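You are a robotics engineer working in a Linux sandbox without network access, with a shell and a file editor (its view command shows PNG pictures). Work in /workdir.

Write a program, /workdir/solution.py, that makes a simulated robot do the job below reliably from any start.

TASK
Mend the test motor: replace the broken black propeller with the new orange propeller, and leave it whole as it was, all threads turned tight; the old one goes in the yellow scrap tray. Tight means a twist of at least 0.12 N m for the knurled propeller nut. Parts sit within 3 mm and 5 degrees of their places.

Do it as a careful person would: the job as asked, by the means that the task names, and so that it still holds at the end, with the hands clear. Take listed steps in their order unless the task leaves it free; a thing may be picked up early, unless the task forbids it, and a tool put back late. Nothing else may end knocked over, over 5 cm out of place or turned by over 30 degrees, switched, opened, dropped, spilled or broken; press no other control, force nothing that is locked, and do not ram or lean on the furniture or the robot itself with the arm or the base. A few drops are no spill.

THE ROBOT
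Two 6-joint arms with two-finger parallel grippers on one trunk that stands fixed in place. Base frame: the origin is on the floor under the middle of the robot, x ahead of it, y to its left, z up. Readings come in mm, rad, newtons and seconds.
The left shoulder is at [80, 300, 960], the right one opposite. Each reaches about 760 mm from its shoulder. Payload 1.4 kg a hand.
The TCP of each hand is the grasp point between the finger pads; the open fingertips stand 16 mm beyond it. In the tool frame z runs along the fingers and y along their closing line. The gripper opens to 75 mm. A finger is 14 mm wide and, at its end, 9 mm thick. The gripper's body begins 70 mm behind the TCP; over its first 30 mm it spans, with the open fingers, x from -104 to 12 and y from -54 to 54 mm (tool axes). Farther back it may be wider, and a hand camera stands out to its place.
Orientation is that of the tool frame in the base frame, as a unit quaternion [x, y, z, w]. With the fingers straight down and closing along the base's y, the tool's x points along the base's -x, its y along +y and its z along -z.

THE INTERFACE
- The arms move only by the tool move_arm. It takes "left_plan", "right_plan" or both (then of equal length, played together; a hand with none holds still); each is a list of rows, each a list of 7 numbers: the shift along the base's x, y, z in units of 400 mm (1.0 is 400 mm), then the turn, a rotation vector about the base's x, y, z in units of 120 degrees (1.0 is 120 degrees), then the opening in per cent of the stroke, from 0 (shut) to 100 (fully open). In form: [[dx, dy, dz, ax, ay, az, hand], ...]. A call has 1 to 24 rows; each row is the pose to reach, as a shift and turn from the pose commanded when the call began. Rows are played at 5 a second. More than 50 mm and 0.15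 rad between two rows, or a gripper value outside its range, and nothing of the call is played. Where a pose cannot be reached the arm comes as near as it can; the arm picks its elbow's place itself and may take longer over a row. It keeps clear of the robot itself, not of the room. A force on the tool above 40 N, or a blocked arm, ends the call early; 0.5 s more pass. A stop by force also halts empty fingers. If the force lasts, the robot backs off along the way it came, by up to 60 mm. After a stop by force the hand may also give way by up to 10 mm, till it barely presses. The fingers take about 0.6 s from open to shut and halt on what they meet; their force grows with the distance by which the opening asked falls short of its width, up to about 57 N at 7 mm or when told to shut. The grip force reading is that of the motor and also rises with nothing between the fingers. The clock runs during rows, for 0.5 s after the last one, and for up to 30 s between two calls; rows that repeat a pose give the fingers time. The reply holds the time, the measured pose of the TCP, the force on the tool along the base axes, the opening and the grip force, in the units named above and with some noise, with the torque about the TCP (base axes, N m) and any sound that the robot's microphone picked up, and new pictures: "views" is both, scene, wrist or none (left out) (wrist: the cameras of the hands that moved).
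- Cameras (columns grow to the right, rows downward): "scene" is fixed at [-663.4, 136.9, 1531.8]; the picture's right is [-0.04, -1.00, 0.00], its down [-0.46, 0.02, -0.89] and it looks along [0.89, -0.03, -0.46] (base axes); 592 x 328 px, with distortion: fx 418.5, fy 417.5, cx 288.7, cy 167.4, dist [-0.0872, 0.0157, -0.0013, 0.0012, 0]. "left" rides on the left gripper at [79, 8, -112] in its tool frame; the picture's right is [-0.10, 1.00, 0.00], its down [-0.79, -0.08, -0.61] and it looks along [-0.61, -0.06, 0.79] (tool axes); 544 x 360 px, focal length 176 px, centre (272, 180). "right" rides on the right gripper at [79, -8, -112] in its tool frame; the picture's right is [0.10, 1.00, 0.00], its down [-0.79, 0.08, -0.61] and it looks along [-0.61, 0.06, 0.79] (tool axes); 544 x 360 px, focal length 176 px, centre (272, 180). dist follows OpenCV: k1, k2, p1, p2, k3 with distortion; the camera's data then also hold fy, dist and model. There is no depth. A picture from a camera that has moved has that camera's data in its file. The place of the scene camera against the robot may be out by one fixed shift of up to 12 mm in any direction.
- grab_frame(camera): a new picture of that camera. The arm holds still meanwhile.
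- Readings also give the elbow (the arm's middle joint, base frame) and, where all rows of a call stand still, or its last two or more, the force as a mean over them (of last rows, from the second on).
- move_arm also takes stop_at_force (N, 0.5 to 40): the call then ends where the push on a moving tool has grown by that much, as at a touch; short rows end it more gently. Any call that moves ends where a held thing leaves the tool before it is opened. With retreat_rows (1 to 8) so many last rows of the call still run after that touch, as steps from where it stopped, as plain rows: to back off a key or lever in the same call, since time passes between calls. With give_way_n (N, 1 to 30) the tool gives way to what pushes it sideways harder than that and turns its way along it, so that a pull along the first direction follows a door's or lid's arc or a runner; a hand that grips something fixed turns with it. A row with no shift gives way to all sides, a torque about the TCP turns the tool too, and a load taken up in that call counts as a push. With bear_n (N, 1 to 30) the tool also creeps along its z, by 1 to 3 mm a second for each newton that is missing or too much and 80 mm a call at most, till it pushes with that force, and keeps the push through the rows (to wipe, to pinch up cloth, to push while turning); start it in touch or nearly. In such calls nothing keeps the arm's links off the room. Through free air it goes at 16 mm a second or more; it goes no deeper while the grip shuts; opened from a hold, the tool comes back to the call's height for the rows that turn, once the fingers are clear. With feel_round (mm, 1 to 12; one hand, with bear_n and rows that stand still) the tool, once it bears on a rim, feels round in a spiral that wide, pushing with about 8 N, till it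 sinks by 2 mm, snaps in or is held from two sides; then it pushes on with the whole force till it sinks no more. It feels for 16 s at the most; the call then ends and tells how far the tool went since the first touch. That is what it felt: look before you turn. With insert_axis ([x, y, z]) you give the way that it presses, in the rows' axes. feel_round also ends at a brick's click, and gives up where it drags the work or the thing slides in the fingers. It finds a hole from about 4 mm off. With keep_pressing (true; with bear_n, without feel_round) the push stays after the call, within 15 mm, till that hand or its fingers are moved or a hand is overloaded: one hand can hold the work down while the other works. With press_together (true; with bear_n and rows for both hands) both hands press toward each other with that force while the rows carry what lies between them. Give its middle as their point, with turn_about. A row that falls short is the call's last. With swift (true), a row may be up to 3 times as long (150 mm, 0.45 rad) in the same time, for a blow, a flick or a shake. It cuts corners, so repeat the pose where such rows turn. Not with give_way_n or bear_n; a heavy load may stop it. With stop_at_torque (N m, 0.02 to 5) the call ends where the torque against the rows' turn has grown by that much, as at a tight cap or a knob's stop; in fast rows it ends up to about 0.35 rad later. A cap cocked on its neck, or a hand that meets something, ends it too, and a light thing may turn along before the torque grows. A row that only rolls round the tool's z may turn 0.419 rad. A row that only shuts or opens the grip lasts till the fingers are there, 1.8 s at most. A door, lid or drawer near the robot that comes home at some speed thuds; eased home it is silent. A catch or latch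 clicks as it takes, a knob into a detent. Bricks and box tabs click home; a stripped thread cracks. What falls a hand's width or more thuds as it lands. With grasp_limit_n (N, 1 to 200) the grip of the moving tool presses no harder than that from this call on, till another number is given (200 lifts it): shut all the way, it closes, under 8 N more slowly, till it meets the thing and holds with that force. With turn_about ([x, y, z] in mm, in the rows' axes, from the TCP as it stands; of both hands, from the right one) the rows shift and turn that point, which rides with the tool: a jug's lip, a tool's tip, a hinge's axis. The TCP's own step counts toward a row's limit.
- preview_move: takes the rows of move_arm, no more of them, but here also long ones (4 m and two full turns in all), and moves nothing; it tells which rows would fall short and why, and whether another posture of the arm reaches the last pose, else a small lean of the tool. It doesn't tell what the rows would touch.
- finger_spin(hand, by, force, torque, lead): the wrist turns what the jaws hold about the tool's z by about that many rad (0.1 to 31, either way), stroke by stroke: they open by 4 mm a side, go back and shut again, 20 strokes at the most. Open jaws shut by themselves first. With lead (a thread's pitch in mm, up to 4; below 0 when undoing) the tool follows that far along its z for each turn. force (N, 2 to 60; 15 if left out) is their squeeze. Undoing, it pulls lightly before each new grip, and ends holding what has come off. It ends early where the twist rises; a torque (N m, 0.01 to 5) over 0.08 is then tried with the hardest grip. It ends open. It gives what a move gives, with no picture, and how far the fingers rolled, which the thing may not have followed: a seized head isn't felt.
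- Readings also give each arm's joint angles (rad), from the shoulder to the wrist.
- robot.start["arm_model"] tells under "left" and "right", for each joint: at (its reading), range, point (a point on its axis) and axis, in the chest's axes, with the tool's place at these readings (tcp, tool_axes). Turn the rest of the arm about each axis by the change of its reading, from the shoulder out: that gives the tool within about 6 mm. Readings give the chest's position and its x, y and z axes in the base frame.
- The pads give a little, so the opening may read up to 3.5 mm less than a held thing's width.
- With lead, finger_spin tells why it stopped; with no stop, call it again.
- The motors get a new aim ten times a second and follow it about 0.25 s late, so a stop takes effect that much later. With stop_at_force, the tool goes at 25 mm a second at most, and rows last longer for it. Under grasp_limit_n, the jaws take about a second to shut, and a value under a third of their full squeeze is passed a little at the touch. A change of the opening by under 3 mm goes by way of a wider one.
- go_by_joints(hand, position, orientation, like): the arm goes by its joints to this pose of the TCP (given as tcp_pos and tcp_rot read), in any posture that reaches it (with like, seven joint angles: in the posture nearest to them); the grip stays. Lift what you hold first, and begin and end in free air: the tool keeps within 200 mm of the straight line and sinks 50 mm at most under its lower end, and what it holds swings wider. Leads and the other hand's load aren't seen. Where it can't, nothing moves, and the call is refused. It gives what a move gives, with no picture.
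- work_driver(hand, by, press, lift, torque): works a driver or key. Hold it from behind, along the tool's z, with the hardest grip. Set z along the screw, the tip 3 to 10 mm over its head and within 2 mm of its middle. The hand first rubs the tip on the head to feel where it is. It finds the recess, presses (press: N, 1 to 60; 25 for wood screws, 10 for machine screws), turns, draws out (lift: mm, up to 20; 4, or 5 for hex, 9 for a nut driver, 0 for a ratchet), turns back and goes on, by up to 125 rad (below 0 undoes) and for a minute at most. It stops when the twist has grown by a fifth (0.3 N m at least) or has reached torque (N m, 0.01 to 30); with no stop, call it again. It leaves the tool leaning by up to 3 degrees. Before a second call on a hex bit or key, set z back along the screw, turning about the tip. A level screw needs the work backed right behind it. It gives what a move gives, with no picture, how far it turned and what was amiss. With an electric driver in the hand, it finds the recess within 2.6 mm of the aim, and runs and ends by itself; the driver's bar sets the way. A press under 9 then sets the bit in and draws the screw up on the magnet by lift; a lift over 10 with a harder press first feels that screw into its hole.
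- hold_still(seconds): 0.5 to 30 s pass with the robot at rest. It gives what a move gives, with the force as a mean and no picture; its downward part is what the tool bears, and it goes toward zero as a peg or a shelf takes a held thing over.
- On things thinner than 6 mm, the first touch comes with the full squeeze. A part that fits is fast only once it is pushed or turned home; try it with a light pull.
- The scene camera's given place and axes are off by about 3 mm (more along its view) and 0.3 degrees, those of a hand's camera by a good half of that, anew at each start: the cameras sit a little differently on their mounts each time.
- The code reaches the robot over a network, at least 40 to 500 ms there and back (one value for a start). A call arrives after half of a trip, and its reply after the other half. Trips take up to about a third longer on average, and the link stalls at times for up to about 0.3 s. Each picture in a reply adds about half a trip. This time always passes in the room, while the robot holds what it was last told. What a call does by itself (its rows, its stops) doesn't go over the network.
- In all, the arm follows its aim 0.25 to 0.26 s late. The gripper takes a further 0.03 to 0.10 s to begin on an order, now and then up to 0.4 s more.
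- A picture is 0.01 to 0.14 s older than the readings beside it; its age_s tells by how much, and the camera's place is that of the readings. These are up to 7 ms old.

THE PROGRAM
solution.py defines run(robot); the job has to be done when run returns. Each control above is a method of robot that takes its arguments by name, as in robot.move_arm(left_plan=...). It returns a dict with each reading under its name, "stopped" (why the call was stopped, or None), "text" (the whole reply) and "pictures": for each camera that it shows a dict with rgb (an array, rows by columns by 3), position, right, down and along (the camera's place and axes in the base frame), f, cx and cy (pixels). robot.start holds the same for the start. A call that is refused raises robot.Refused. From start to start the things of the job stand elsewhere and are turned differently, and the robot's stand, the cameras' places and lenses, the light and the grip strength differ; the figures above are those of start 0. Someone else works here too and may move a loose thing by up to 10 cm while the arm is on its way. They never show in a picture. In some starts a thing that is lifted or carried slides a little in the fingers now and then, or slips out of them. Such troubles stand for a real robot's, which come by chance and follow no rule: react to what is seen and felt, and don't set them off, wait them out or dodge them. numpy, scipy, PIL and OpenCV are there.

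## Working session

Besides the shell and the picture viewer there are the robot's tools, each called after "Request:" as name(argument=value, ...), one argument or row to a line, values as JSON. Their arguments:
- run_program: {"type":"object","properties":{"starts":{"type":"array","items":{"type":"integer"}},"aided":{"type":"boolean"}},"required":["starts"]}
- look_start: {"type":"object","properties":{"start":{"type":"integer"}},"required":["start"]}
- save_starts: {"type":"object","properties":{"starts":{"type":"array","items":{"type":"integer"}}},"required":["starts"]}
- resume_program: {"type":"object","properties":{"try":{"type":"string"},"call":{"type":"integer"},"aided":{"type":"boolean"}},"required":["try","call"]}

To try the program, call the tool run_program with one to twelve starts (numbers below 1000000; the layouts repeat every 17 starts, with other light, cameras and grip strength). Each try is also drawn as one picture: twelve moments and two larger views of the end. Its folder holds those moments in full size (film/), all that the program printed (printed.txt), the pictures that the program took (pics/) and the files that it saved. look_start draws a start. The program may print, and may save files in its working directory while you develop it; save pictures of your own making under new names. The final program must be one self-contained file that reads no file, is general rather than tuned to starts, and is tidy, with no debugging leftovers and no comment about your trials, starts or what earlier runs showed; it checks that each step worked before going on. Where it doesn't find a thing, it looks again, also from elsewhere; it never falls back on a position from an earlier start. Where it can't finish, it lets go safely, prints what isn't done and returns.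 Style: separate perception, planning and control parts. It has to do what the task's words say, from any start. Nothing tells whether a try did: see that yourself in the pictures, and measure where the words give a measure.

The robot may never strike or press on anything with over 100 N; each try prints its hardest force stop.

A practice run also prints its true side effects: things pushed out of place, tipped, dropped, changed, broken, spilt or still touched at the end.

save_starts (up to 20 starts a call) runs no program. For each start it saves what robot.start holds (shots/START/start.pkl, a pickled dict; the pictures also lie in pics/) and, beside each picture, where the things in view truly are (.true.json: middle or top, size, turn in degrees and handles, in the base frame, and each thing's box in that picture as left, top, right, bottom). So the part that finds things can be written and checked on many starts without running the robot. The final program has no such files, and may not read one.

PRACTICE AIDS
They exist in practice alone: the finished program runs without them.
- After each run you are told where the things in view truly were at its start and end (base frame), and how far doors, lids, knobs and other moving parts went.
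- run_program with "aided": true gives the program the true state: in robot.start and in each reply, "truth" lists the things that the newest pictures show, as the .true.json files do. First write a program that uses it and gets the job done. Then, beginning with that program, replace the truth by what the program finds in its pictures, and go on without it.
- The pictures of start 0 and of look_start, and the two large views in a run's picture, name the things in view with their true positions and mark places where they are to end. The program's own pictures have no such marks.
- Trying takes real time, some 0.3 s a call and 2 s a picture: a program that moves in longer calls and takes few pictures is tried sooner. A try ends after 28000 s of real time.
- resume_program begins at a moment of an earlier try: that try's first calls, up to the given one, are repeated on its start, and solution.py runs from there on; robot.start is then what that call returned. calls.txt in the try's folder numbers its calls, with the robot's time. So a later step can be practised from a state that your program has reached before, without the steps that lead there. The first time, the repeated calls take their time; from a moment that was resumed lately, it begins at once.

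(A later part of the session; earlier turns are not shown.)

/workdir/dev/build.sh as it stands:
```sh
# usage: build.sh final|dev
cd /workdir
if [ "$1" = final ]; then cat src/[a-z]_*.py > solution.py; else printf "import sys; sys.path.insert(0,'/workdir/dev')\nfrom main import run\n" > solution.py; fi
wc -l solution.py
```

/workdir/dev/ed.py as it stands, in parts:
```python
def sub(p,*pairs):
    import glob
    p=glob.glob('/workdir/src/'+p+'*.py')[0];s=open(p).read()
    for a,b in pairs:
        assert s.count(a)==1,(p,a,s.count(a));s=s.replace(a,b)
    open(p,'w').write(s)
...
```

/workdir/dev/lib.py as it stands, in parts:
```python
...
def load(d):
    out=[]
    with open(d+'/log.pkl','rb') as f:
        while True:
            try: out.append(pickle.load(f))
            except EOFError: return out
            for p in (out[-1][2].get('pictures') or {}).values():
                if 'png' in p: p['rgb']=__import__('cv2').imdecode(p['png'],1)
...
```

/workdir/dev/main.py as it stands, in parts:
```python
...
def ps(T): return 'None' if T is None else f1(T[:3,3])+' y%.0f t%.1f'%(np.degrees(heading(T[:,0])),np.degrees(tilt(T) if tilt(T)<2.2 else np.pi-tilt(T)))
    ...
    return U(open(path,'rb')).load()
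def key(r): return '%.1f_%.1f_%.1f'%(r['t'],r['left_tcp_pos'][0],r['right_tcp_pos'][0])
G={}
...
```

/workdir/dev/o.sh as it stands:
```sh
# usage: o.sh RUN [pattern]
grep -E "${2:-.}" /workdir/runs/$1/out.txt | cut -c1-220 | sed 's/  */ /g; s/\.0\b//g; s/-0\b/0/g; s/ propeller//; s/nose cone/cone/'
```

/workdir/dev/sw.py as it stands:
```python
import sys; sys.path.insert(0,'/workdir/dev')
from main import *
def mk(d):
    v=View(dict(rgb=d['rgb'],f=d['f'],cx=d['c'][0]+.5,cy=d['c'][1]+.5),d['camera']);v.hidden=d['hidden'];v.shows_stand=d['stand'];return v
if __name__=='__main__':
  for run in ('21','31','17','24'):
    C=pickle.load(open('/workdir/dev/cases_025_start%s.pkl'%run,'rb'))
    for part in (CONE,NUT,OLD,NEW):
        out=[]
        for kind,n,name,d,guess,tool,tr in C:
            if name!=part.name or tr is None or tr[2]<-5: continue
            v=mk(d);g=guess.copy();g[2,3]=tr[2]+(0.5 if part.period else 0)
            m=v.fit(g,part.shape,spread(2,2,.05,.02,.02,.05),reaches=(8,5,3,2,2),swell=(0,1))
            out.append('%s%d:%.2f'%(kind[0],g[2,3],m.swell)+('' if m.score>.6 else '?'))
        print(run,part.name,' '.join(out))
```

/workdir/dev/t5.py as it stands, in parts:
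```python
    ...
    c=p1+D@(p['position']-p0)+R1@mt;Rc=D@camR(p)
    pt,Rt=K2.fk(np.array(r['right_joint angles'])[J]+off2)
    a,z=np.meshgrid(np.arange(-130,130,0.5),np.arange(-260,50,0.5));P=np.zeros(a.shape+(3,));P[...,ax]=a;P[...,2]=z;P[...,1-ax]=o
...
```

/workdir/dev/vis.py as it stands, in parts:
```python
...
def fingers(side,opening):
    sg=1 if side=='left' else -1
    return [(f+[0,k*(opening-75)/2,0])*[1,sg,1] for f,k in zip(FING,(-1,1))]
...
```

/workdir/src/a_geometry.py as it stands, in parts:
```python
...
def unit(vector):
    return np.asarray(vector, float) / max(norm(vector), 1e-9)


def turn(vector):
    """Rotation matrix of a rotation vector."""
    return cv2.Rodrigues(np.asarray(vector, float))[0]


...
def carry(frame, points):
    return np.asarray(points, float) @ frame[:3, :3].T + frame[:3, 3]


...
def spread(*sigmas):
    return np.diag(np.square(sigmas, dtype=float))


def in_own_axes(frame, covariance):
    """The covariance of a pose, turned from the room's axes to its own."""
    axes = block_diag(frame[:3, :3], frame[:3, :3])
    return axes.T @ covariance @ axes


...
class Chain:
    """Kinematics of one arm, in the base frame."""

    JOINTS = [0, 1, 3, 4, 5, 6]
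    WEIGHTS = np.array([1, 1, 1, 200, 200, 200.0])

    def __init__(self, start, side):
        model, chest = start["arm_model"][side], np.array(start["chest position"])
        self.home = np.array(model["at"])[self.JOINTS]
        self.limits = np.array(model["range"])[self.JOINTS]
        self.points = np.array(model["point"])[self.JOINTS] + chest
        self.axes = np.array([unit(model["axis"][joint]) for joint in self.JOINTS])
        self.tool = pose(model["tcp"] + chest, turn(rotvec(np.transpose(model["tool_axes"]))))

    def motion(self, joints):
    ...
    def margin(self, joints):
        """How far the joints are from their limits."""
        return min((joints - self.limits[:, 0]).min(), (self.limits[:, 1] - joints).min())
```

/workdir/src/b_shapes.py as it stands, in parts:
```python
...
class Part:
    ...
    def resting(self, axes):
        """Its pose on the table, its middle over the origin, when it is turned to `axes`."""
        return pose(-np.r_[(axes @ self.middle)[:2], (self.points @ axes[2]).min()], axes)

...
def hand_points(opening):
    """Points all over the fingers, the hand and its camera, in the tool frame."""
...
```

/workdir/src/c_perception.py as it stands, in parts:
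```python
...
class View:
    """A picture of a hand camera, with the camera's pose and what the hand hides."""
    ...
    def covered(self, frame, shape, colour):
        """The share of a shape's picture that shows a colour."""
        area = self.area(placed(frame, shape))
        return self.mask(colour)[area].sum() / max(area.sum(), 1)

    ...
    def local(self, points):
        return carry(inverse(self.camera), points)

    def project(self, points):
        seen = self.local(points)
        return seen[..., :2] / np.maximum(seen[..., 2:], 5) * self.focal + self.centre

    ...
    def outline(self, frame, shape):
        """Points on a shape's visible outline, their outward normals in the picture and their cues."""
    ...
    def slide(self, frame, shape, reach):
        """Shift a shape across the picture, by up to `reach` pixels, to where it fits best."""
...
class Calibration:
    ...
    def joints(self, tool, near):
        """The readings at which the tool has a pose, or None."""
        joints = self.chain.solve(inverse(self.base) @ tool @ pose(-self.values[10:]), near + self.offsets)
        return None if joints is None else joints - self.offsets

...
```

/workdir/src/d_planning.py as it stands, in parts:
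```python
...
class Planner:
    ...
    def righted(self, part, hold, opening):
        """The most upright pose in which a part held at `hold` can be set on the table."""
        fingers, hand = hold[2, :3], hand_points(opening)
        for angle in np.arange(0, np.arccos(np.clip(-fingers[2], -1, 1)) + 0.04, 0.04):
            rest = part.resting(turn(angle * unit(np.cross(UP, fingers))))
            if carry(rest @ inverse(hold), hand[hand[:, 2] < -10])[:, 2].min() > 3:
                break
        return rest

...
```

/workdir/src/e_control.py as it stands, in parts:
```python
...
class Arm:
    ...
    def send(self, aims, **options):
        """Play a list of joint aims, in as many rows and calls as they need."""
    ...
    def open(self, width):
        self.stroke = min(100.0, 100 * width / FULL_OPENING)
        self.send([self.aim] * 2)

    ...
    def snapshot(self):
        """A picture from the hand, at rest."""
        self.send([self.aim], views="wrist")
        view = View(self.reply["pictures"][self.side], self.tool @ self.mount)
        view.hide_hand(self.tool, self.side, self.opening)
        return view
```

```bash
cd /workdir/dev; cat w2.py; sh build.sh dev; cat ../solution.py | head -20
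```

```text
from w1 import *
from main import ps,f1
for run in sorted(glob.glob('../runs/024_*'))[int(sys.argv[1]):int(sys.argv[2])]:
    a,V=loadviews(run);T=truths(run);t0=time.time();h=Hand(a);P=Planner(a,bare_table(V),h.places);h.planner=P;m=find_on_shaft(V,OLD);h.places[OLD]=level(UP*98,heading(m.pose[:,0]))
    n=T['orange propeller'];h.places[NEW]=raised(n,-5);P.holder=raised(n,-31);h.places[TRAY]=raised(T['yellow scrap tray'],-15)@level(0,np.pi/2)
    o='%.2f '%m.score+ps(m.pose)+run[-7:]+' '+a.side+' y0 %.0f'%np.degrees(P.yaw())
    def tl(t): return f1(t[:3,3])+' y%.0f l%.0f'%(np.degrees(heading(-t[:,0])),180-np.degrees(tilt(t)))
    for part in(CONE,NUT,OLD,NEW):
        g=P.grip(part,h.places[part]);o+='\n   %s %s'%(part.name[:4],g and tl(g.tool));hold=inverse(g.tool)@(h.places[part] if part.period else level(h.places[part][:3,3],heading(-g.tool[:,0])))
        if part is OLD: t=P.over_tray(hold,33);o+=' tray '+tl(t);h.places[OLD]=t@hold
        else:
            s=P.spot(part,hold,g.opening);o+=' spot '+(s is not None and tl(s@inverse(hold)) or 'NONE')
            if s is not None: h.places[part]=s
    print(o.replace('.0',''),'%.1fs'%(time.time()-t0))
2 solution.py
import sys; sys.path.insert(0,'/workdir/dev')
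from main import run
```

Request:
run_program(
  starts=[112,113,117,118,103,104],
)

```text
start 112: the program ran to its end; ended at 1069 s after 512 calls; force stops 0; side effects: none; picture: runs/036_start112/film.png
truly, at the start (base frame, mm): orange propeller middle [479.0, -93.0, 771.0], turned -95.0 degrees; red nose cone middle [400.0, -60.0, 871.0], turned -90.0 degrees; broken black propeller middle [400.0, -50.0, 843.0], turned -90.0 degrees; scrap tray top [450.0, 150.0, 744.0], turned -90.0 degrees; yellow servo middle [505.0, -340.0, 763.0], turned -93.0 degrees; green servo middle [505.0, -400.0, 763.0], turned -88.0 degrees; yellow scrap tray middle [450.0, 150.0, 755.0], turned -90.0 degrees; plywood deck middle [375.0, -470.0, 781.0], turned -90.0 degrees; red servo middle [505.0, -460.0, 763.0], turned -86.0 degrees; white servo horn middle [590.0, -345.0, 757.0], turned -90.0 degrees; horn holder middle [590.0, -400.0, 748.0], turned -90.0 degrees; propeller holder middle [479.0, -93.0, 759.0], turned -95.0 degrees; black clamp strap middle [545.0, -560.0, 747.0], turned -87.0 degrees; grey receiver middle [410.0, -645.0, 752.0], turned -94.0 degrees; radio deck leaflet middle [734.0, -470.0, 873.0], turned -90.0 degrees; propeller leaflet middle [713.0, 20.0, 873.0], turned -91.0 degrees
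truly, at the end (base frame, mm): orange propeller middle [400.0, -60.0, 843.0], turned 90.0 degrees; red nose cone middle [400.0, -60.0, 871.0], turned -92.0 degrees; broken black propeller middle [432.0, 152.0, 749.0], turned -177.0 degrees; scrap tray top [450.0, 149.0, 744.0], turned -90.0 degrees; yellow scrap tray middle [450.0, 149.0, 755.0], turned -90.0 degrees; yellow servo middle [505.0, -340.0, 763.0], turned -93.0 degrees; plywood deck middle [375.0, -470.0, 781.0], turned -90.0 degrees; green servo middle [505.0, -400.0, 763.0], turned -88.0 degrees; red servo middle [505.0, -460.0, 763.0], turned -86.0 degrees; white servo horn middle [590.0, -345.0, 757.0], turned -90.0 degrees; propeller holder middle [480.0, -94.0, 759.0], turned -95.0 degrees; horn holder middle [590.0, -400.0, 748.0], turned -90.0 degrees; white servo horn middle [590.0, -455.0, 757.0], turned -90.0 degrees; black clamp strap middle [545.0, -560.0, 747.0], turned -87.0 degrees; blue radio battery middle [340.0, -645.0, 752.0], turned -85.0 degrees; grey receiver middle [410.0, -645.0, 752.0], turned -94.0 degrees

start 113: the program ran to its end; ended at 1154 s after 533 calls; force stops 0; side effects: none; picture: runs/036_start113/film.png
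truly, at the start (base frame, mm): orange propeller middle [609.0, -56.0, 771.0], turned -107.0 degrees; red nose cone middle [450.0, -60.0, 871.0], turned -90.0 degrees; broken black propeller middle [450.0, -50.0, 843.0], turned -90.0 degrees; scrap tray top [500.0, 150.0, 744.0], turned -90.0 degrees; yellow servo middle [555.0, -340.0, 763.0], turned -93.0 degrees; plywood deck middle [425.0, -470.0, 781.0], turned -90.0 degrees; green servo middle [555.0, -400.0, 763.0], turned -88.0 degrees; yellow scrap tray middle [500.0, 150.0, 755.0], turned -90.0 degrees; red servo middle [555.0, -460.0, 763.0], turned -86.0 degrees; white servo horn middle [640.0, -345.0, 757.0], turned -90.0 degrees; white servo horn middle [640.0, -400.0, 757.0], turned -90.0 degrees; horn holder middle [640.0, -400.0, 748.0], turned -90.0 degrees; propeller holder middle [609.0, -56.0, 759.0], turned -107.0 degrees; black clamp strap middle [595.0, -560.0, 747.0], turned -87.0 degrees; blue radio battery middle [390.0, -645.0, 752.0], turned -85.0 degrees; grey receiver middle [460.0, -645.0, 752.0], turned -94.0 degrees
truly, at the end (base frame, mm): orange propeller middle [450.0, -60.0, 843.0], turned -89.0 degrees; red nose cone middle [450.0, -60.0, 871.0], turned -30.0 degrees; broken black propeller middle [484.0, 144.0, 749.0], turned -174.0 degrees; scrap tray top [500.0, 150.0, 744.0], turned -90.0 degrees; yellow scrap tray middle [500.0, 150.0, 755.0], turned -90.0 degrees; plywood deck middle [425.0, -470.0, 781.0], turned -90.0 degrees; yellow servo middle [555.0, -340.0, 763.0], turned -93.0 degrees; green servo middle [555.0, -400.0, 763.0], turned -88.0 degrees; red servo middle [555.0, -460.0, 763.0], turned -86.0 degrees; white servo horn middle [640.0, -345.0, 757.0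], turned -90.0 degrees; white servo horn middle [640.0, -400.0, 757.0], turned -90.0 degrees; horn holder middle [640.0, -400.0, 748.0], turned -90.0 degrees; white servo horn middle [640.0, -455.0, 757.0], turned -90.0 degrees; blue radio battery middle [390.0, -645.0, 752.0], turned -85.0 degrees; propeller holder middle [610.0, -57.0, 759.0], turned -107.0 degrees; grey receiver middle [460.0, -645.0, 752.0], turned -94.0 degrees

start 117: the program ran to its end; ended at 505 s after 219 calls; force stops 0; side effects: prop broken was dropped, not set down; picture: runs/036_start117/film.png
truly, at the start (base frame, mm): orange propeller middle [439.0, -284.0, 771.0], turned -93.0 degrees; red nose cone middle [400.0, -160.0, 871.0], turned -90.0 degrees; broken black propeller middle [400.0, -150.0, 843.0], turned -90.0 degrees; scrap tray top [450.0, 50.0, 744.0], turned -90.0 degrees; propeller holder middle [439.0, -284.0, 759.0], turned -93.0 degrees; yellow servo middle [505.0, -440.0, 763.0], turned -93.0 degrees; green servo middle [505.0, -500.0, 763.0], turned -88.0 degrees; yellow scrap tray middle [450.0, 50.0, 755.0], turned -90.0 degrees; plywood deck middle [375.0, -570.0, 781.0], turned -90.0 degrees; red servo middle [505.0, -560.0, 763.0], turned -86.0 degrees; horn holder middle [590.0, -500.0, 748.0], turned -90.0 degrees; white servo horn middle [590.0, -555.0, 757.0], turned -90.0 degrees; propeller leaflet middle [707.0, -92.0, 873.0], turned -90.0 degrees; black clamp strap middle [545.0, -660.0, 747.0], turned -87.0 degrees; radio deck leaflet middle [734.0, -570.0, 873.0], turned -90.0 degrees
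truly, at the end (base frame, mm): orange propeller middle [439.0, -284.0, 771.0], turned -93.0 degrees; knurled propeller nut middle [494.0, -212.0, 746.0], turned -20.0 degrees; red nose cone middle [358.0, -271.0, 761.0], turned 141.0 degrees; broken black propeller middle [442.0, 54.0, 749.0], turned -180.0 degrees; scrap tray top [450.0, 50.0, 744.0], turned -90.0 degrees; yellow scrap tray middle [450.0, 50.0, 755.0], turned -90.0 degrees; propeller leaflet middle [707.0, -92.0, 873.0], turned -90.0 degrees; propeller holder middle [439.0, -284.0, 759.0], turned -93.0 degrees

start 118: the program ran to its end; ended at 615 s after 260 calls; force stops 0; side effects: none; picture: runs/036_start118/film.png
truly, at the start (base frame, mm): orange propeller middle [544.0, -213.0, 771.0], turned -105.0 degrees; red nose cone middle [450.0, -160.0, 871.0], turned -90.0 degrees; broken black propeller middle [450.0, -150.0, 843.0], turned -90.0 degrees; scrap tray top [500.0, 50.0, 744.0], turned -90.0 degrees; propeller holder middle [544.0, -213.0, 759.0], turned -105.0 degrees; yellow servo middle [555.0, -440.0, 763.0], turned -93.0 degrees; green servo middle [555.0, -500.0, 763.0], turned -88.0 degrees; plywood deck middle [425.0, -570.0, 781.0], turned -90.0 degrees; yellow scrap tray middle [500.0, 50.0, 755.0], turned -90.0 degrees; red servo middle [555.0, -560.0, 763.0], turned -86.0 degrees; horn holder middle [640.0, -500.0, 748.0], turned -90.0 degrees; white servo horn middle [640.0, -555.0, 757.0], turned -90.0 degrees; black clamp strap middle [595.0, -660.0, 747.0], turned -87.0 degrees; propeller leaflet middle [772.0, -85.0, 873.0], turned -92.0 degrees
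truly, at the end (base frame, mm): orange propeller middle [584.0, -304.0, 750.0], turned -114.0 degrees; knurled propeller nut middle [468.0, -342.0, 746.0], turned 166.0 degrees; red nose cone middle [423.0, -296.0, 761.0], turned 166.0 degrees; broken black propeller middle [482.0, 50.0, 749.0], turned -179.0 degrees; scrap tray top [500.0, 50.0, 744.0], turned -90.0 degrees; propeller holder middle [544.0, -213.0, 759.0], turned -105.0 degrees; yellow scrap tray middle [500.0, 50.0, 755.0], turned -90.0 degrees; yellow servo middle [555.0, -440.0, 763.0], turned -93.0 degrees; plywood deck middle [425.0, -570.0, 781.0], turned -90.0 degrees; green servo middle [555.0, -500.0, 763.0], turned -88.0 degrees; red servo middle [555.0, -560.0, 763.0], turned -86.0 degrees; horn holder middle [640.0, -500.0, 748.0], turned -90.0 degrees

start 103: the program ran to its end; ended at 1140 s after 524 calls; force stops 0; side effects: none; picture: runs/036_start103/film.png
truly, at the start (base frame, mm): orange propeller middle [588.0, -147.0, 771.0], turned -104.0 degrees; red nose cone middle [450.0, -60.0, 871.0], turned -90.0 degrees; broken black propeller middle [450.0, -50.0, 843.0], turned -90.0 degrees; scrap tray top [500.0, 150.0, 744.0], turned -90.0 degrees; yellow servo middle [555.0, -340.0, 763.0], turned -93.0 degrees; plywood deck middle [425.0, -470.0, 781.0], turned -90.0 degrees; yellow scrap tray middle [500.0, 150.0, 755.0], turned -90.0 degrees; red servo middle [555.0, -460.0, 763.0], turned -86.0 degrees; white servo horn middle [640.0, -345.0, 757.0], turned -90.0 degrees; propeller holder middle [588.0, -147.0, 759.0], turned -104.0 degrees; white servo horn middle [640.0, -400.0, 757.0], turned -90.0 degrees; horn holder middle [640.0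, -400.0, 748.0], turned -90.0 degrees; black clamp strap middle [595.0, -560.0, 747.0], turned -87.0 degrees; blue radio battery middle [390.0, -645.0, 752.0], turned -85.0 degrees; grey receiver middle [460.0, -645.0, 752.0], turned -94.0 degrees; radio deck leaflet middle [784.0, -470.0, 873.0], turned -90.0 degrees
truly, at the end (base frame, mm): orange propeller middle [450.0, -60.0, 843.0], turned -89.0 degrees; red nose cone middle [450.0, -60.0, 871.0], turned -29.0 degrees; broken black propeller middle [485.0, 144.0, 749.0], turned 179.0 degrees; scrap tray top [500.0, 150.0, 744.0], turned -90.0 degrees; yellow scrap tray middle [500.0, 150.0, 755.0], turned -90.0 degrees; plywood deck middle [425.0, -470.0, 781.0], turned -90.0 degrees; yellow servo middle [555.0, -340.0, 763.0], turned -93.0 degrees; green servo middle [555.0, -400.0, 763.0], turned -88.0 degrees; red servo middle [555.0, -460.0, 763.0], turned -86.0 degrees; propeller holder middle [587.0, -147.0, 759.0], turned -104.0 degrees; white servo horn middle [640.0, -345.0, 757.0], turned -90.0 degrees; white servo horn middle [640.0, -400.0, 757.0], turned -90.0 degrees; horn holder middle [640.0, -400.0, 748.0], turned -90.0 degrees; blue radio battery middle [390.0, -645.0, 752.0], turned -85.0 degrees; grey receiver middle [460.0, -645.0, 752.0], turned -94.0 degrees; black clamp strap middle [595.0, -560.0, 747.0], turned -87.0 degrees

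start 104: the program ran to its end; ended at 1074 s after 511 calls; force stops 0; side effects: none; picture: runs/036_start104/film.png
truly, at the start (base frame, mm): orange propeller middle [563.0, -184.0, 771.0], turned -86.0 degrees; red nose cone middle [450.0, -160.0, 871.0], turned -90.0 degrees; broken black propeller middle [450.0, -150.0, 843.0], turned -90.0 degrees; scrap tray top [500.0, 50.0, 744.0], turned -90.0 degrees; yellow servo middle [555.0, -440.0, 763.0], turned -93.0 degrees; propeller holder middle [563.0, -184.0, 759.0], turned -86.0 degrees; green servo middle [555.0, -500.0, 763.0], turned -88.0 degrees; plywood deck middle [425.0, -570.0, 781.0], turned -90.0 degrees; yellow scrap tray middle [500.0, 50.0, 755.0], turned -90.0 degrees; red servo middle [555.0, -560.0, 763.0], turned -86.0 degrees; horn holder middle [640.0, -500.0, 748.0], turned -90.0 degrees; white servo horn middle [640.0, -555.0, 757.0], turned -90.0 degrees; propeller leaflet middle [760.0, -86.0, 873.0], turned -89.0 degrees; black clamp strap middle [595.0, -660.0, 747.0], turned -87.0 degrees
truly, at the end (base frame, mm): orange propeller middle [450.0, -161.0, 843.0], turned -90.0 degrees; red nose cone middle [450.0, -160.0, 871.0], turned -104.0 degrees; broken black propeller middle [484.0, 53.0, 749.0], turned 179.0 degrees; scrap tray top [500.0, 50.0, 744.0], turned -90.0 degrees; yellow scrap tray middle [500.0, 50.0, 755.0], turned -90.0 degrees; yellow servo middle [555.0, -440.0, 763.0], turned -93.0 degrees; propeller holder middle [562.0, -185.0, 759.0], turned -86.0 degrees; plywood deck middle [425.0, -570.0, 781.0], turned -90.0 degrees; green servo middle [555.0, -500.0, 763.0], turned -88.0 degrees; red servo middle [555.0, -560.0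, 763.0], turned -86.0 degrees; horn holder middle [640.0, -500.0, 748.0], turned -90.0 degrees
```

```bash
cd /workdir; sh dev/o.sh 036_start117 | grep -v screw | tail -40; echo ======; sh dev/o.sh 036_start118 | grep -v screw | tail -40
```

```text
 0 0 STEP 0 find the motor, the tray and the new
 14 36 FOUND orange [38.9 -122.5 28.4] y87 t0.5 1 4 views 0.98
 14 36 FOUND scrap tray [49.5 208.4 2.5] y0 t0.6 1 4 views 1.00
 14 36 STEP 1 take off the cone
 18 57 sees cone [0 0 110] y1 t0 
 21 60 sees cone [0 0 110] y0 t0 
 24 66 took cone [0 0.2 129.1] y-110 t0 square op 33.7
 25 69 heard: pop
 27 71 hold [0.8 0.2 18.8] d [0 0.6 0.3 0.3 0.5 0] at [0.9 0.3 153.1] y0 t0.6 
 27 71 spot cone [-40 -112 0.4] y-150 t0
 32 88 hold [-1 0.2 18.8] d [0.1 0.1 0.1 0.2 0.1 0] at [-39.7 -111.3 32.4] y-150 t0.8 
 40 100 sees cone [-42.2 -111.6 0] y-150 t0.5 
 40 100 STEP 2 take off the nut
 178 406 hold [0.8 0 19.1] d [0.9 0.2 0 0 0.1 0] at [-1.6 0.4 166.6] y117 t0.4 
 178 406 spot nut [92 -52 0] y15 t0
 181 423 hold [0.9 0.1 19.1] d [0.1 0.1 0 0 0 0] at [88.8 -54 34] y15 t0.2 
 189 435 sees nut [94.2 -52.4 0.1] y15 t0.1 
 189 435 STEP 3 put the old in the tray
 194 445 sees black [0 0 98] y90 t0 
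 197 449 sees black [0 0 98] y90 t0 
 200 455 took black [0.1 0.1 117.9] y-90 t0.2 square op 16.8
 203 461 hold [2.1 0.1 19.1] d [-2.3 0.1 0.8 0 0.7 0.4] at [0.9 -2.4 147.5] y90 t0.5 
 207 470 hold [2.2 0.3 19.7] d [0.2 0.2 0.6 0.2 0.8 0.1] at [52.1 213.4 73.2] y0 t7.9 
 207 470 MISSES scrap tray [49.5 208.4 2.5] y0 t0.6 
 215 491 (no stand)
 215 491 FOUND scrap tray [51.3 214.3 4] y0 t2.9 2 3 views 0.81
Mishap: a pose is out of reach.
Mishap: a pose is out of reach.
Mishap: a pose is out of reach.
Mishap: a pose is out of reach.
 217 502 FAILED
Mishap: a pose is out of reach.
 219 505 heard: thud
Mishap: a pose is out of reach.
 219 505 END
======
 168 383 spot nut [20 -184 0] y-15 t0
 172 397 hold [0.2 0.1 20] d [0.1 0.3 0.1 0.1 0 0] at [21.3 -183.9 38.2] y-15 t0.3 
 180 410 sees nut [18 -183.4 0] y-15 t0 
 180 410 STEP 3 put the old in the tray
 185 421 sees black [0 0 98] y90 t0 
 188 425 sees black [0 0 98] y90 t0 
 192 432 took black [1 0.6 117.3] y-90 t1 square op 17.2
 195 438 hold [0.9 0.2 19.4] d [0.3 0.2 0.1 0.1 0.4 0.2] at [0.9 -1.2 145.9] y90 t0.5 
 199 448 hold [3.9 0.1 19.8] d [-3 0.1 0.4 0.3 -1.6 -4.5] at [15.1 208.3 89.8] y-5 t19.1 
 199 448 sees scrap tray [51.4 208.3 2.8] y-1 t1.4 
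 201 452 hold [3.9 0 19.8] d [0 0.1 0 0.1 0.5 0.3] at [19.1 209.9 53.8] y-1 t18.8 
 201 452 sees scrap tray [51.9 208.3 2.4] y-1 t1.1 
 208 466 sees scrap tray [52.1 207 4] y0 t2.1 
 208 466 sees black [24.5 210 4.3] y0 t0.1 
 208 466 STEP 4 fit the new
 214 480 sees orange [93.8 -52.5 27.3] y75 t0.5 
 217 484 sees orange [94 -52.6 27.4] y75 t0.7 
 221 491 took orange [77.9 -98 42.2] y75 t18.9 askew op 18.7
 224 497 hold [48.3 -1.3 15.9] d [0.4 0.1 0.4 0.7 -1.5 0.1] at [88.7 -52.4 69.2] y75 t2.1 
 224 497 spot orange [-88 -136 0] y90 t0
Mishap: the arm was stopped (stopped in row 7 (right hand): the held thing left the tool; the commanded pose is now the measured one).
 233 520 FOUND orange [151.3 -108.9 10] y65 t83.9 1 2 views 0.73
 237 536 sees orange [151.8 -104.6 12.6] y66 t83.8 
 240 540 sees orange [151.3 -106.2 15] y66 t83.8 
 244 546 took orange [153.6 -112.6 26.5] y-111 t26.8 askew op 10.7
 247 552 hold [2.8 -5.9 10.7] d [-2.8 0.1 0.9 -1.7 0.2 0.1] at [156.5 -121.7 56.6] y66 t98 
 247 552 spot orange None
Mishap: there is no room for the orange.
 250 568 hold [3.6 -6.2 10.4] d [0.8 0 0.3 0.5 0.2 0.8] at [150 -130.7 97] y66 t97.4 
 250 568 spot orange None
Mishap: there is no room for the orange.
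 253 583 hold [3.8 -6.3 10.2] d [0.3 0 0.1 0.3 0.1 0.5] at [141.7 -138.5 139.2] y65 t96.8 
 253 583 spot orange None
Mishap: there is no room for the orange.
 253 583 FAILED
 256 597 hold [3.9 -6.2 10.2] d [0.1 0 0.1 0.3 0 0.5] at [136.3 -146.8 178.6] y65 t96.3 
 256 597 spot orange None
Mishap: there is no room for the orange.
 258 610 heard: thud
 260 614 END
```

```bash
cd /workdir; ls runs/036_start117; ls runs/036_start117/pics | tail -12; cat dev/lib.py | head -70; tail -14 runs/036_start117/calls.txt | cut -c1-200
```

```text
calls.txt
film
film.png
log.pkl
out.txt
pics
printed.txt
search_211.pkl
search_215.pkl
solution.py
232_right.json
232_right.png
235_right.json
235_right.png
242_right.json
242_right.png
246_right.json
246_right.png
251_right.json
251_right.png
255_right.json
255_right.png
import numpy as np, pickle, os
from scipy.spatial.transform import Rotation as Rot
DOWN=Rot.from_quat([0,1,0,0])
def rx(d): return Rot.from_euler('x',d,degrees=True)
def ry(d): return Rot.from_euler('y',d,degrees=True)
def rz(d): return Rot.from_euler('z',d,degrees=True)
class Log:
    """wraps the robot, pickles every reply"""
    def __init__(s,r): s.r=r; s.start=r.start; s.Refused=r.Refused; s.f=open('log.pkl','wb'); s.n=0; s.put('start',{},r.start)
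    def put(s,name,kw,rep):
        s.last=rep;rep=dict(rep)
        if name!='start' and rep.get('pictures'): rep['pictures']={k:dict(p,rgb=None,png=__import__('cv2').imencode('.webp',p['rgb'],[64,92])[1]) for k,p in rep['pictures'].items()}
        pickle.dump((name,kw,rep),s.f); s.f.flush()
    def __getattr__(s,name):
        def f(**kw):
            rep=getattr(s.r,name)(**kw); s.n+=1; s.put(name,kw,rep); return rep
        return f
def load(d):
    out=[]
    with open(d+'/log.pkl','rb') as f:
        while True:
            try: out.append(pickle.load(f))
            except EOFError: return out
            for p in (out[-1][2].get('pictures') or {}).values():
                if 'png' in p: p['rgb']=__import__('cv2').imdecode(p['png'],1)
class Arm:
    def __init__(s,robot,side):
        s.r=robot;s.side=side;s.last=robot.start;s.open=min(100,s.last[side+'_opening']/0.75)
        s.cp=s.p.copy(); s.cR=s.R
    @property
    def p(s): return np.array(s.last[s.side+'_tcp_pos'])
    @property
    def R(s): return Rot.from_quat(s.last[s.side+'_tcp_rot'])
    def show(s,tag=''):
        L=s.last;k=s.side
        print(tag,'t',L['t'],'p',s.p,'err',(s.p-s.cp).round(1),np.degrees((s.R*s.cR.inv()).as_rotvec()).round(1),'F',L[k+'_contact_force'],'M',L[k+'_moment'],'op',L[k+'_opening'],L[k+'_grip_force'],L['stopped'])
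    def extra(s):
        skip=('t:','left_','right_','chest','head','left joints','right joints','truth')
        return ' | '.join(l[:400] for l in s.last['text'].split('\n') if not l.startswith(skip))
    def play(s,poses,views=None,**k):
        rows=[list((np.array(p)-s.cp)/400)+list((R*s.cR.inv()).as_rotvec()/(2*np.pi/3))+[s.open] for p,R in poses]
        kw={s.side+'_plan':[[float(x) for x in r] for r in rows]}
        if views: kw['views']=views
        s.last=s.r.move_arm(**kw,**k)
        s.cp=np.array(poses[-1][0],float); s.cR=poses[-1][1]
        return s.last
    def go(s,p,R=None,views=None,step=35,hold=0,tag='go',**k):
        R=s.cR if R is None else R
        d=np.array(p,float)-s.cp; w=(R*s.cR.inv()).as_rotvec()
        n=int(max(np.linalg.norm(d)/step,np.linalg.norm(w)/0.12))+1
        poses=[(s.cp+d*(i+1)/n,Rot.from_rotvec(w*(i+1)/n)*s.cR) for i in range(n)]
        poses+=[poses[-1]]*hold
        while len(poses)>24:
            s.play(poses[:24],**k); poses=poses[24:]
        s.play(poses,views,**k); s.show(tag)
        e=s.extra()
        if e: print('    ',e)
        return s.last
from kin import Kin,J,rodr
BAND=np.array([3,11,6.5,5.5,5,6])/1000
class TArm(Arm):
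    """arm in the corrected frame"""
    def __init__(s,robot,side,off,start=None):
        super().__init__(robot,side); s.K=Kin(start or robot.start,side); s.off=np.radians(off)
    @property
    def q(s):
        q=np.array(s.last[s.side+'_joint angles'])[J]
        return q
    def pose(s): return s.K.fk(s.q+s.off)
    def show(s,tag=''):
206 469.5 s move_arm
207 470.4 s move_arm
208 473.4 s move_arm
209 475.6 s move_arm
210 476.9 s move_arm
211 477.9 s move_arm
212 485.8 s move_arm
213 488.3 s move_arm
214 490.0 s move_arm
215 490.9 s move_arm
216 500.7 s move_arm
217 502.2 s move_arm
218 503.5 s move_arm
219 504.8 s move_arm
```

```bash
cd /workdir; for s in 112 113 103 104; do echo == $s; sh dev/o.sh 036_start$s | grep -E "Mishap|MISS|FOUND|settle|NOT|no stand|push|shove" | cut -c1-110; done
```

```text
== 112
 14 40 FOUND orange [78.2 -32.4 28.9] y85 t0 1 4 views 0.97
 14 40 FOUND scrap tray [49.4 208.2 2.6] y1 t1.3 1 4 views 0.99
 259 576 push 121 -> [0.6 0.6 123.6] y-90 t0.1 [2.3, 2.3, 0.2]
 260 579 push 114 -> [0.3 0.6 112.2] y-90 t0.3 [0.5, 0, 1.2]
 261 582 push 93 -> [0.3 0.6 98.1] y-90 t0.1 [1.8, 2.2, 6]
 290 645 push 121 -> [1.8 1.2 127.6] y128 t0.3 [0.9, 1.3, 5.2]
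 296 655 push 121 -> [0.1 0.5 120.6] y128 t0.1 [0.2, 0.6, 0.7]
 297 657 push 114 -> [0 0.1 115.8] y128 t0.1 [1, 0.5, 2.7]
 503 1051 push 114 -> [0 0.1 112] y0 t0.1 [0.7, 1.1, 0.2]
 504 1053 push 107 -> [0.3 0.4 108.7] y0 t0.2 [1.1, 1.9, 4.2]
 505 1056 push 102 -> [0.2 0.3 108.4] y0 t0.2 [2.1, 2.5, 5.2]
== 113
 14 38 FOUND orange [158.8 3.9 27.6] y73 t1.7 1 4 views 1.00
 14 38 FOUND scrap tray [49.8 209.1 1.4] y-180 t1.3 1 4 views 0.99
 283 639 push 121 -> [0.6 0.1 124.5] y90 t0.2 [0.4, 0.2, 1.1]
 284 642 push 114 -> [0.4 0.6 114.4] y90 t0.3 [0.9, 1.2, 0.5]
 285 645 push 93 -> [1 0.5 101.1] y90 t0.4 [1.3, 0, 4.4]
 320 719 push 121 -> [0.1 0.3 118.4] y124 t0.2 [2.6, 1.9, 0.6]
 321 721 push 114 -> [0.1 0.1 116.4] y124 t0.2 [2.1, 2.6, 1.9]
 523 1131 push 114 -> [0.3 0.1 115.7] y60 t0.1 [0, 0, 1]
 524 1134 push 107 -> [0.1 0 109.7] y60 t0.2 [0.2, 0.2, 2]
 525 1136 push 102 -> [0.2 0.9 109.1] y60 t0.3 [0, -1.1, 3.3]
 526 1139 push 97 -> [0.1 0.7 108.2] y60 t0.5 [1.3, 0.4, 7.3]
== 103
 14 38 FOUND orange [139.6 -86.6 25.1] y76 t3.5 1 4 views 1.00
 14 38 FOUND scrap tray [49 208.5 1.4] y1 t2.2 1 4 views 1.00
 252 590 (no stand)
 255 594 (no stand)
 261 606 (no stand)
 277 637 push 121 -> [0 0.2 120.6] y90 t0.1 [0.2, 0.1, 1.1]
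 278 640 push 114 -> [0.2 0.1 115] y90 t0.2 [2.4, 2.7, 0.3]
 279 643 push 93 -> [0.1 0 99.1] y90 t0.2 [-1.1, 0.3, 3.5]
 310 712 push 121 -> [0.2 0.1 120.9] y124 t0.1 [0.4, 1, 0.2]
 311 714 push 114 -> [0.2 0.4 114.5] y124 t0 [-3.4, -1.9, 0.8]
 515 1120 push 114 -> [0.2 0.1 115.2] y60 t0.2 [0.4, 0.2, 0.5]
 516 1122 push 107 -> [0.2 0.5 108.7] y60 t0.3 [1.8, 0.9, 2.4]
 517 1125 push 102 -> [0.5 0.4 107.4] y60 t0.2 [0.1, 0.2, 4.1]
== 104
 14 37 FOUND orange [111.1 -23.9 28.8] y94 t2.1 1 4 views 0.99
 14 37 FOUND scrap tray [49.6 206.7 3.2] y0 t1.8 1 4 views 1.00
 266 594 push 121 -> [0.5 0.8 120.4] y90 t0.6 [0.6, 0.2, 0.3]
 267 596 push 114 -> [0.1 0.9 112.7] y90 t0.3 [0.3, 0.4, 0]
 268 600 push 93 -> [0.2 -1.6 99.6] y90 t0.5 [2.1, 1.4, 6.2]
 300 659 push 121 -> [0 0.6 120.9] y112 t0.1 [0.1, 0.3, 0.6]
 301 661 push 114 -> [0.3 0.4 114.4] y112 t0.2 [1.8, 0.6, 1.7]
 502 1056 push 114 -> [0.7 0.4 113.2] y0 t0.1 [0.8, 0.1, 1.3]
 503 1058 push 107 -> [0.4 0.1 110] y0 t0.3 [0.3, 0.4, 2.1]
 504 1060 push 102 -> [0.7 0.2 108.9] y0 t0.3 [3, 2.1, 7.1]
```

```bash
cd /workdir/dev; cat mont.py; cat > p1.py <<'E'
from core import *
from lib import load
L=load('../runs/036_start117')
ims=[]
for i,(n,kw,r) in enumerate(L):
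    if i>=203 and r.get('pictures'):
        im=r['pictures']['right']['rgb'].copy();cv2.putText(im,str(i),(5,20),0,.7,(255,0,0),2);ims.append(im)
    if i>=203: print(i,r['right_joint angles'],r['right_tcp_pos'])
while len(ims)%2: ims.append(ims[0]*0)
cv2.imwrite('m.png',np.vstack([np.hstack(ims[i:i+2]) for i in range(0,len(ims),2)])[...,::-1])
print(L[0][2]['arm_model']['right']['range'])
E
python p1.py
```

```text
import sys,cv2,numpy as np
# usage: mont.py out cols scale rot [crop x0,y0,x1,y1 | -] files...
out,cols,sc,rot,crop=sys.argv[1],int(sys.argv[2]),float(sys.argv[3]),int(sys.argv[4]),sys.argv[5]
ims=[]
for f in sys.argv[6:]:
    i=cv2.imread(f)
    if crop!='-':
        x0,y0,x1,y1=map(int,crop.split(',')); i=i[y0:y1,x0:x1]
    if rot: i=i[::-1,::-1]
    i=cv2.resize(np.ascontiguousarray(i),None,fx=sc,fy=sc,interpolation=cv2.INTER_CUBIC if sc>=1 else cv2.INTER_AREA)
    p=f.split('/'); lab=p[-1][:-4]
    if len(p)>2 and p[-3][:3].isdigit(): lab=p[-3][:3]+'/'+lab
    cv2.putText(i,lab,(3,14),0,0.5,(0,0,0),3);cv2.putText(i,lab,(3,14),0,0.5,(0,255,255),1)
    ims.append(i)
H=max(i.shape[0] for i in ims);W=max(i.shape[1] for i in ims)
ims=[cv2.copyMakeBorder(i,0,H-i.shape[0],0,W-i.shape[1],0) for i in ims]
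while len(ims)%cols: ims.append(ims[0]*0)
cv2.imwrite(out,np.vstack([np.hstack(ims[r:r+cols]) for r in range(0,len(ims),cols)]))
203 [0.539, 0.396, 0.0, 1.628, 1.011, 1.587, -1.098] [402.3, -144.2, 909.4]
204 [0.539, 0.384, 0.0, 1.585, 1.066, 1.587, -1.096] [401.9, -144.0, 924.8]
205 [0.709, 0.935, 0.0, 0.674, 1.204, 1.56, 0.642] [438.9, 62.2, 928.6]
206 [0.717, 1.236, 0.0, 0.368, 1.23, 1.564, 0.649] [460.1, 85.8, 858.9]
207 [0.717, 1.237, 0.0, 0.449, 1.208, 1.564, 0.649] [452.3, 79.0, 836.4]
208 [0.71, 0.986, 0.0, 0.579, 1.152, 1.557, 0.648] [459.8, 81.2, 934.1]
209 [0.686, 0.897, 0.0, 0.752, 1.136, 1.559, 1.061] [450.7, 72.7, 933.0]
210 [0.686, 0.901, 0.0, 0.73, 1.147, 1.56, 1.068] [452.6, 74.1, 937.9]
211 [0.686, 0.901, 0.0, 0.731, 1.147, 1.56, 1.068] [452.6, 74.0, 937.8]
212 [0.812, 1.077, 0.0, 0.414, 1.276, 1.587, -0.609] [456.0, 77.0, 927.9]
213 [0.852, 1.11, 0.0, 0.367, 1.304, 1.593, -1.176] [464.5, 94.4, 930.5]
214 [0.852, 1.121, 0.0, 0.361, 1.311, 1.595, -1.176] [463.7, 94.0, 926.1]
215 [0.852, 1.152, 0.0, 0.278, 1.346, 1.595, -1.176] [465.6, 96.0, 931.8]
216 [0.714, 1.271, 0.0, 0.0, 1.529, 1.51, 0.419] [442.8, 69.0, 929.4]
217 [0.698, 1.272, 0.0, 0.0, 1.532, 1.501, 0.62] [445.2, 71.7, 930.7]
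218 [0.7, 1.283, 0.0, 0.035, 1.534, 1.499, 0.623] [440.7, 69.4, 916.5]
219 [0.7, 1.271, 0.0, 0.061, 1.522, 1.499, 0.623] [440.6, 69.6, 916.1]
[[-2.58309, 3.01942], [-1.53589, 2.05949], [0.0, 0.0], [0.03491, 3.05433], [-1.53589, 1.53589], [0.03491, 3.10669], [-2.05949, 2.05949]]
```

View /workdir/dev/m.png

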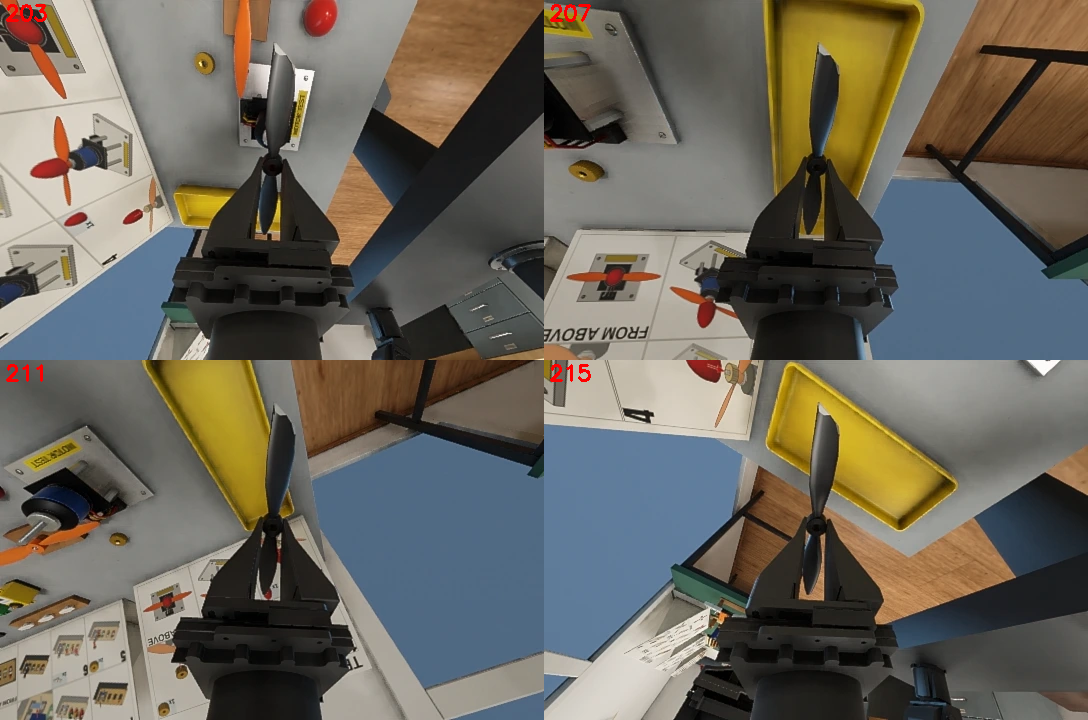

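```bash
cd /workdir/dev; cat st.py | head -30; cat > p2.py <<'E'
from core import *
from main import ps
name,vs,tr,place,others=pickle.load(open('../runs/036_start117/search_215.pkl','rb'))
def mk(d):
    v=View(dict(rgb=d['rgb'],f=d['f'],cx=d['c'][0]+.5,cy=d['c'][1]+.5),d['camera']);v.hidden=d['hidden'];return v
ims=[]
for d in vs:
    v=mk(d);doubt=in_own_axes(place, spread(6, 6, 3, 0.02, 0.02, 0.1))
    a=v.fit(place,TRAY.shape,doubt);b=v.fit(place,TRAY.shape,doubt,v.slide(place,TRAY.shape,12),(8,5,3,2,2))
    print(ps(a.pose),a.score,a.count,ps(b.pose),b.score,b.count,v.covered(b.pose,TRAY.shape,'yellow'),v.local(carry(place,TRAY.points))[:,2].min())
    im=cv2.resize(v.rgb,None,fx=1.4,fy=1.4)
    for P,c in((place,(255,0,0)),(b.pose,(0,255,0))):
        for p in v.project(carry(P,v.outline(P,TRAY.shape)[0])): cv2.circle(im,tuple(int(x) for x in (p+.5)*1.4),1,c,-1)
    ims.append(im)
cv2.imwrite('m.png',np.hstack(ims[:2])[...,::-1])
E
python p2.py
```

```text
"""offline search check: st.py run:n ..."""
from sw import *
import time
def case(c):
    r,n=c.split(':');name,V,tr,last,*o=pickle.load(open(glob.glob('/workdir/runs/%s/search_%s.pkl'%(r.replace('_','_start'),n))[0],'rb'))
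    part=PARTS[name];V=[mk(d) for d in V]
    others=[Piece(*p) for p in o[0]] if o else STAND[1:]+(placed(level([50,210,0]),TRAY.shape) if part is NUT else [])
    return part,V,tr,others
if __name__=='__main__':
  for c in sys.argv[1:]:
    part,V,tr,others=case(c);t=time.time();M=search(V,part,others)
    print(c,len(V),tr.replace('.0',''),'%.0fs'%(time.time()-t),' | '.join('%s %.2f o%.2f'%(ps(m.pose),m.score,overlap([v.without(others) for v in V],part,m.pose)) for m in sorted(M,key=lambda m:-m.score)[:2]))
[49.5 208.4 2.5] y0 t0.6 0.0 0 [49.4 219.2 3.3] y-0 t0.6 0.48704663212435234 94 0.7412043747529319 92.06385770582966
[48.8 211.1 3.7] y-0 t0.8 0.7989130434782609 147 [48.9 211.1 3.7] y-0 t0.8 0.8 148 0.8832595975453118 155.2289343525986
[51.1 214.1 3.0] y-0 t1.8 0.918918918918919 238 [51.1 214.1 3.0] y-0 t1.8 0.918918918918919 238 0.889216944801027 183.82134186945714
```

View /workdir/dev/m.png

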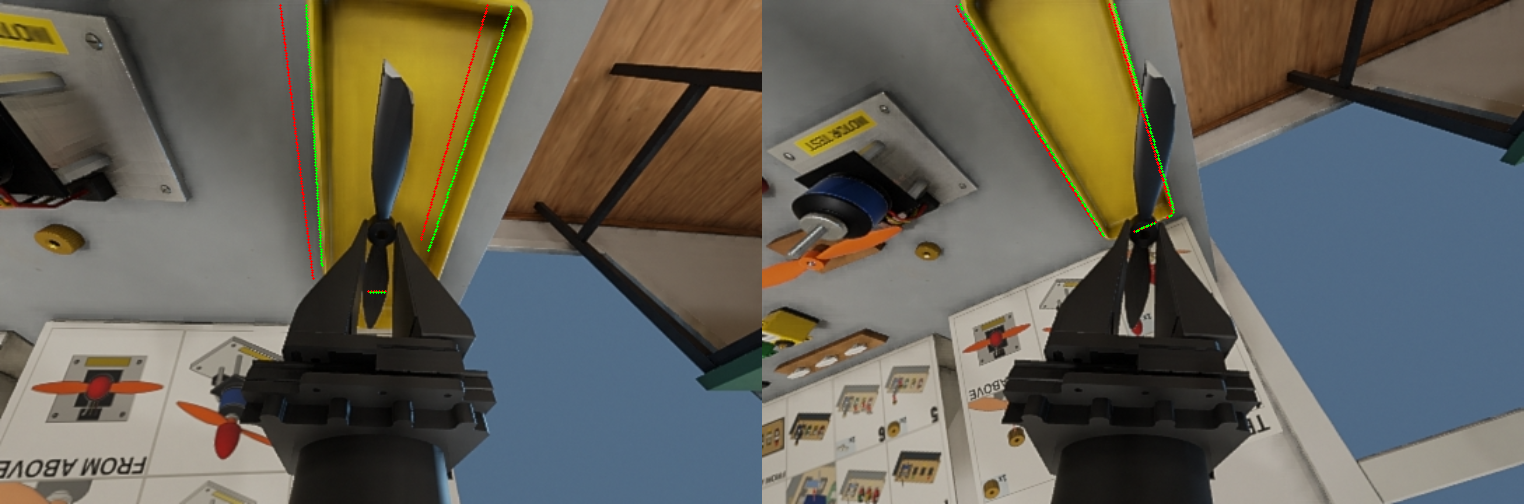

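```bash
cd /workdir/dev; cat ed.py; cat > e1.py <<'E'
from ed import *
sub('a',('''    WEIGHTS = np.array([1, 1, 1, 200, 200, 200.0])
''','''    WEIGHTS = np.array([1, 1, 1, 200, 200, 200.0])
    LEAST_BEND = 0.48
'''),('''        """How far the joints are from their limits."""
        return min((joints - self.limits[:, 0]).min(), (self.limits[:, 1] - joints).min())''',
'''        """How far the joints are from their limits; an elbow that is nearly straight counts as at its limit."""
        return min((joints - self.limits[:, 0]).min(), (self.limits[:, 1] - joints).min(),
                   0.3 * (joints[2] - self.LEAST_BEND) + 0.02)'''))
sub('e',('''        """A picture from the hand, at rest."""
        self.send([self.aim], views="wrist")
''','''        """A picture from the hand, once it is at rest."""
        for _ in range(4):
            before = self.joints
            self.send([self.aim], views="wrist")
            if np.abs(self.joints - before).max() < 0.008:
                break
'''))
sub('d',('''        fingers, hand = hold[2, :3], hand_points(opening)
        for angle in np.arange(0, np.arccos(np.clip(-fingers[2], -1, 1)) + 0.04, 0.04):
            rest = part.resting(turn(angle * unit(np.cross(UP, fingers))))
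''','''        fingers, hand = hold[2, :3], hand_points(opening)
        axis = unit(np.cross(UP, fingers) * [1, not part.period, 0])
        for angle in np.arange(0, np.arccos(np.clip(-fingers[2], -1, 1)) + 0.04, 0.04):
            rest = part.resting(turn(angle * axis))
'''))
E
python e1.py; cat > p3.py <<'E'
from core import *
from lib import load
for run in sorted(glob.glob('../runs/036*')):
    L=load(run);d=[];el=[]
    for (a,b) in zip(L,L[1:]):
        if b[2].get('pictures'):
            s=list(b[2]['pictures'])[0];d.append(np.abs(np.array(a[2][s+'_joint angles'])-b[2][s+'_joint angles']).max())
        el.append(min(b[2][s+'_joint angles'][3] for s in('left','right')))
    print(run,np.round(np.sort(d)[::-1][:8],3),np.median(d).round(4),min(el))
E
python p3.py
```

```text
def sub(p,*pairs):
    import glob
    p=glob.glob('/workdir/src/'+p+'*.py')[0];s=open(p).read()
    for a,b in pairs:
        assert s.count(a)==1,(p,a,s.count(a));s=s.replace(a,b)
    open(p,'w').write(s)
def cut(p,a,b,new):
    import glob
    p=glob.glob('/workdir/src/'+p+'*.py')[0];s=open(p).read();assert s.count(a)==1,(a,s.count(a));i=s.index(a);j=s.index(b,i+1) if b else len(s)
    open(p,'w').write(s[:i]+new+s[j:])
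../runs/036_start103 [0. 0. 0. 0. 0. 0. 0. 0.] 0.0 0.497
../runs/036_start104 [0. 0. 0. 0. 0. 0. 0. 0.] 0.0 0.588
../runs/036_start112 [0.02 0.   0.   0.   0.   0.   0.   0.  ] 0.0 0.262
../runs/036_start113 [0. 0. 0. 0. 0. 0. 0. 0.] 0.0 0.552
../runs/036_start117 [0.08 0.08 0.   0.   0.   0.   0.   0.  ] 0.0 0.0
../runs/036_start118 [0. 0. 0. 0. 0. 0. 0. 0.] 0.0 0.33
```

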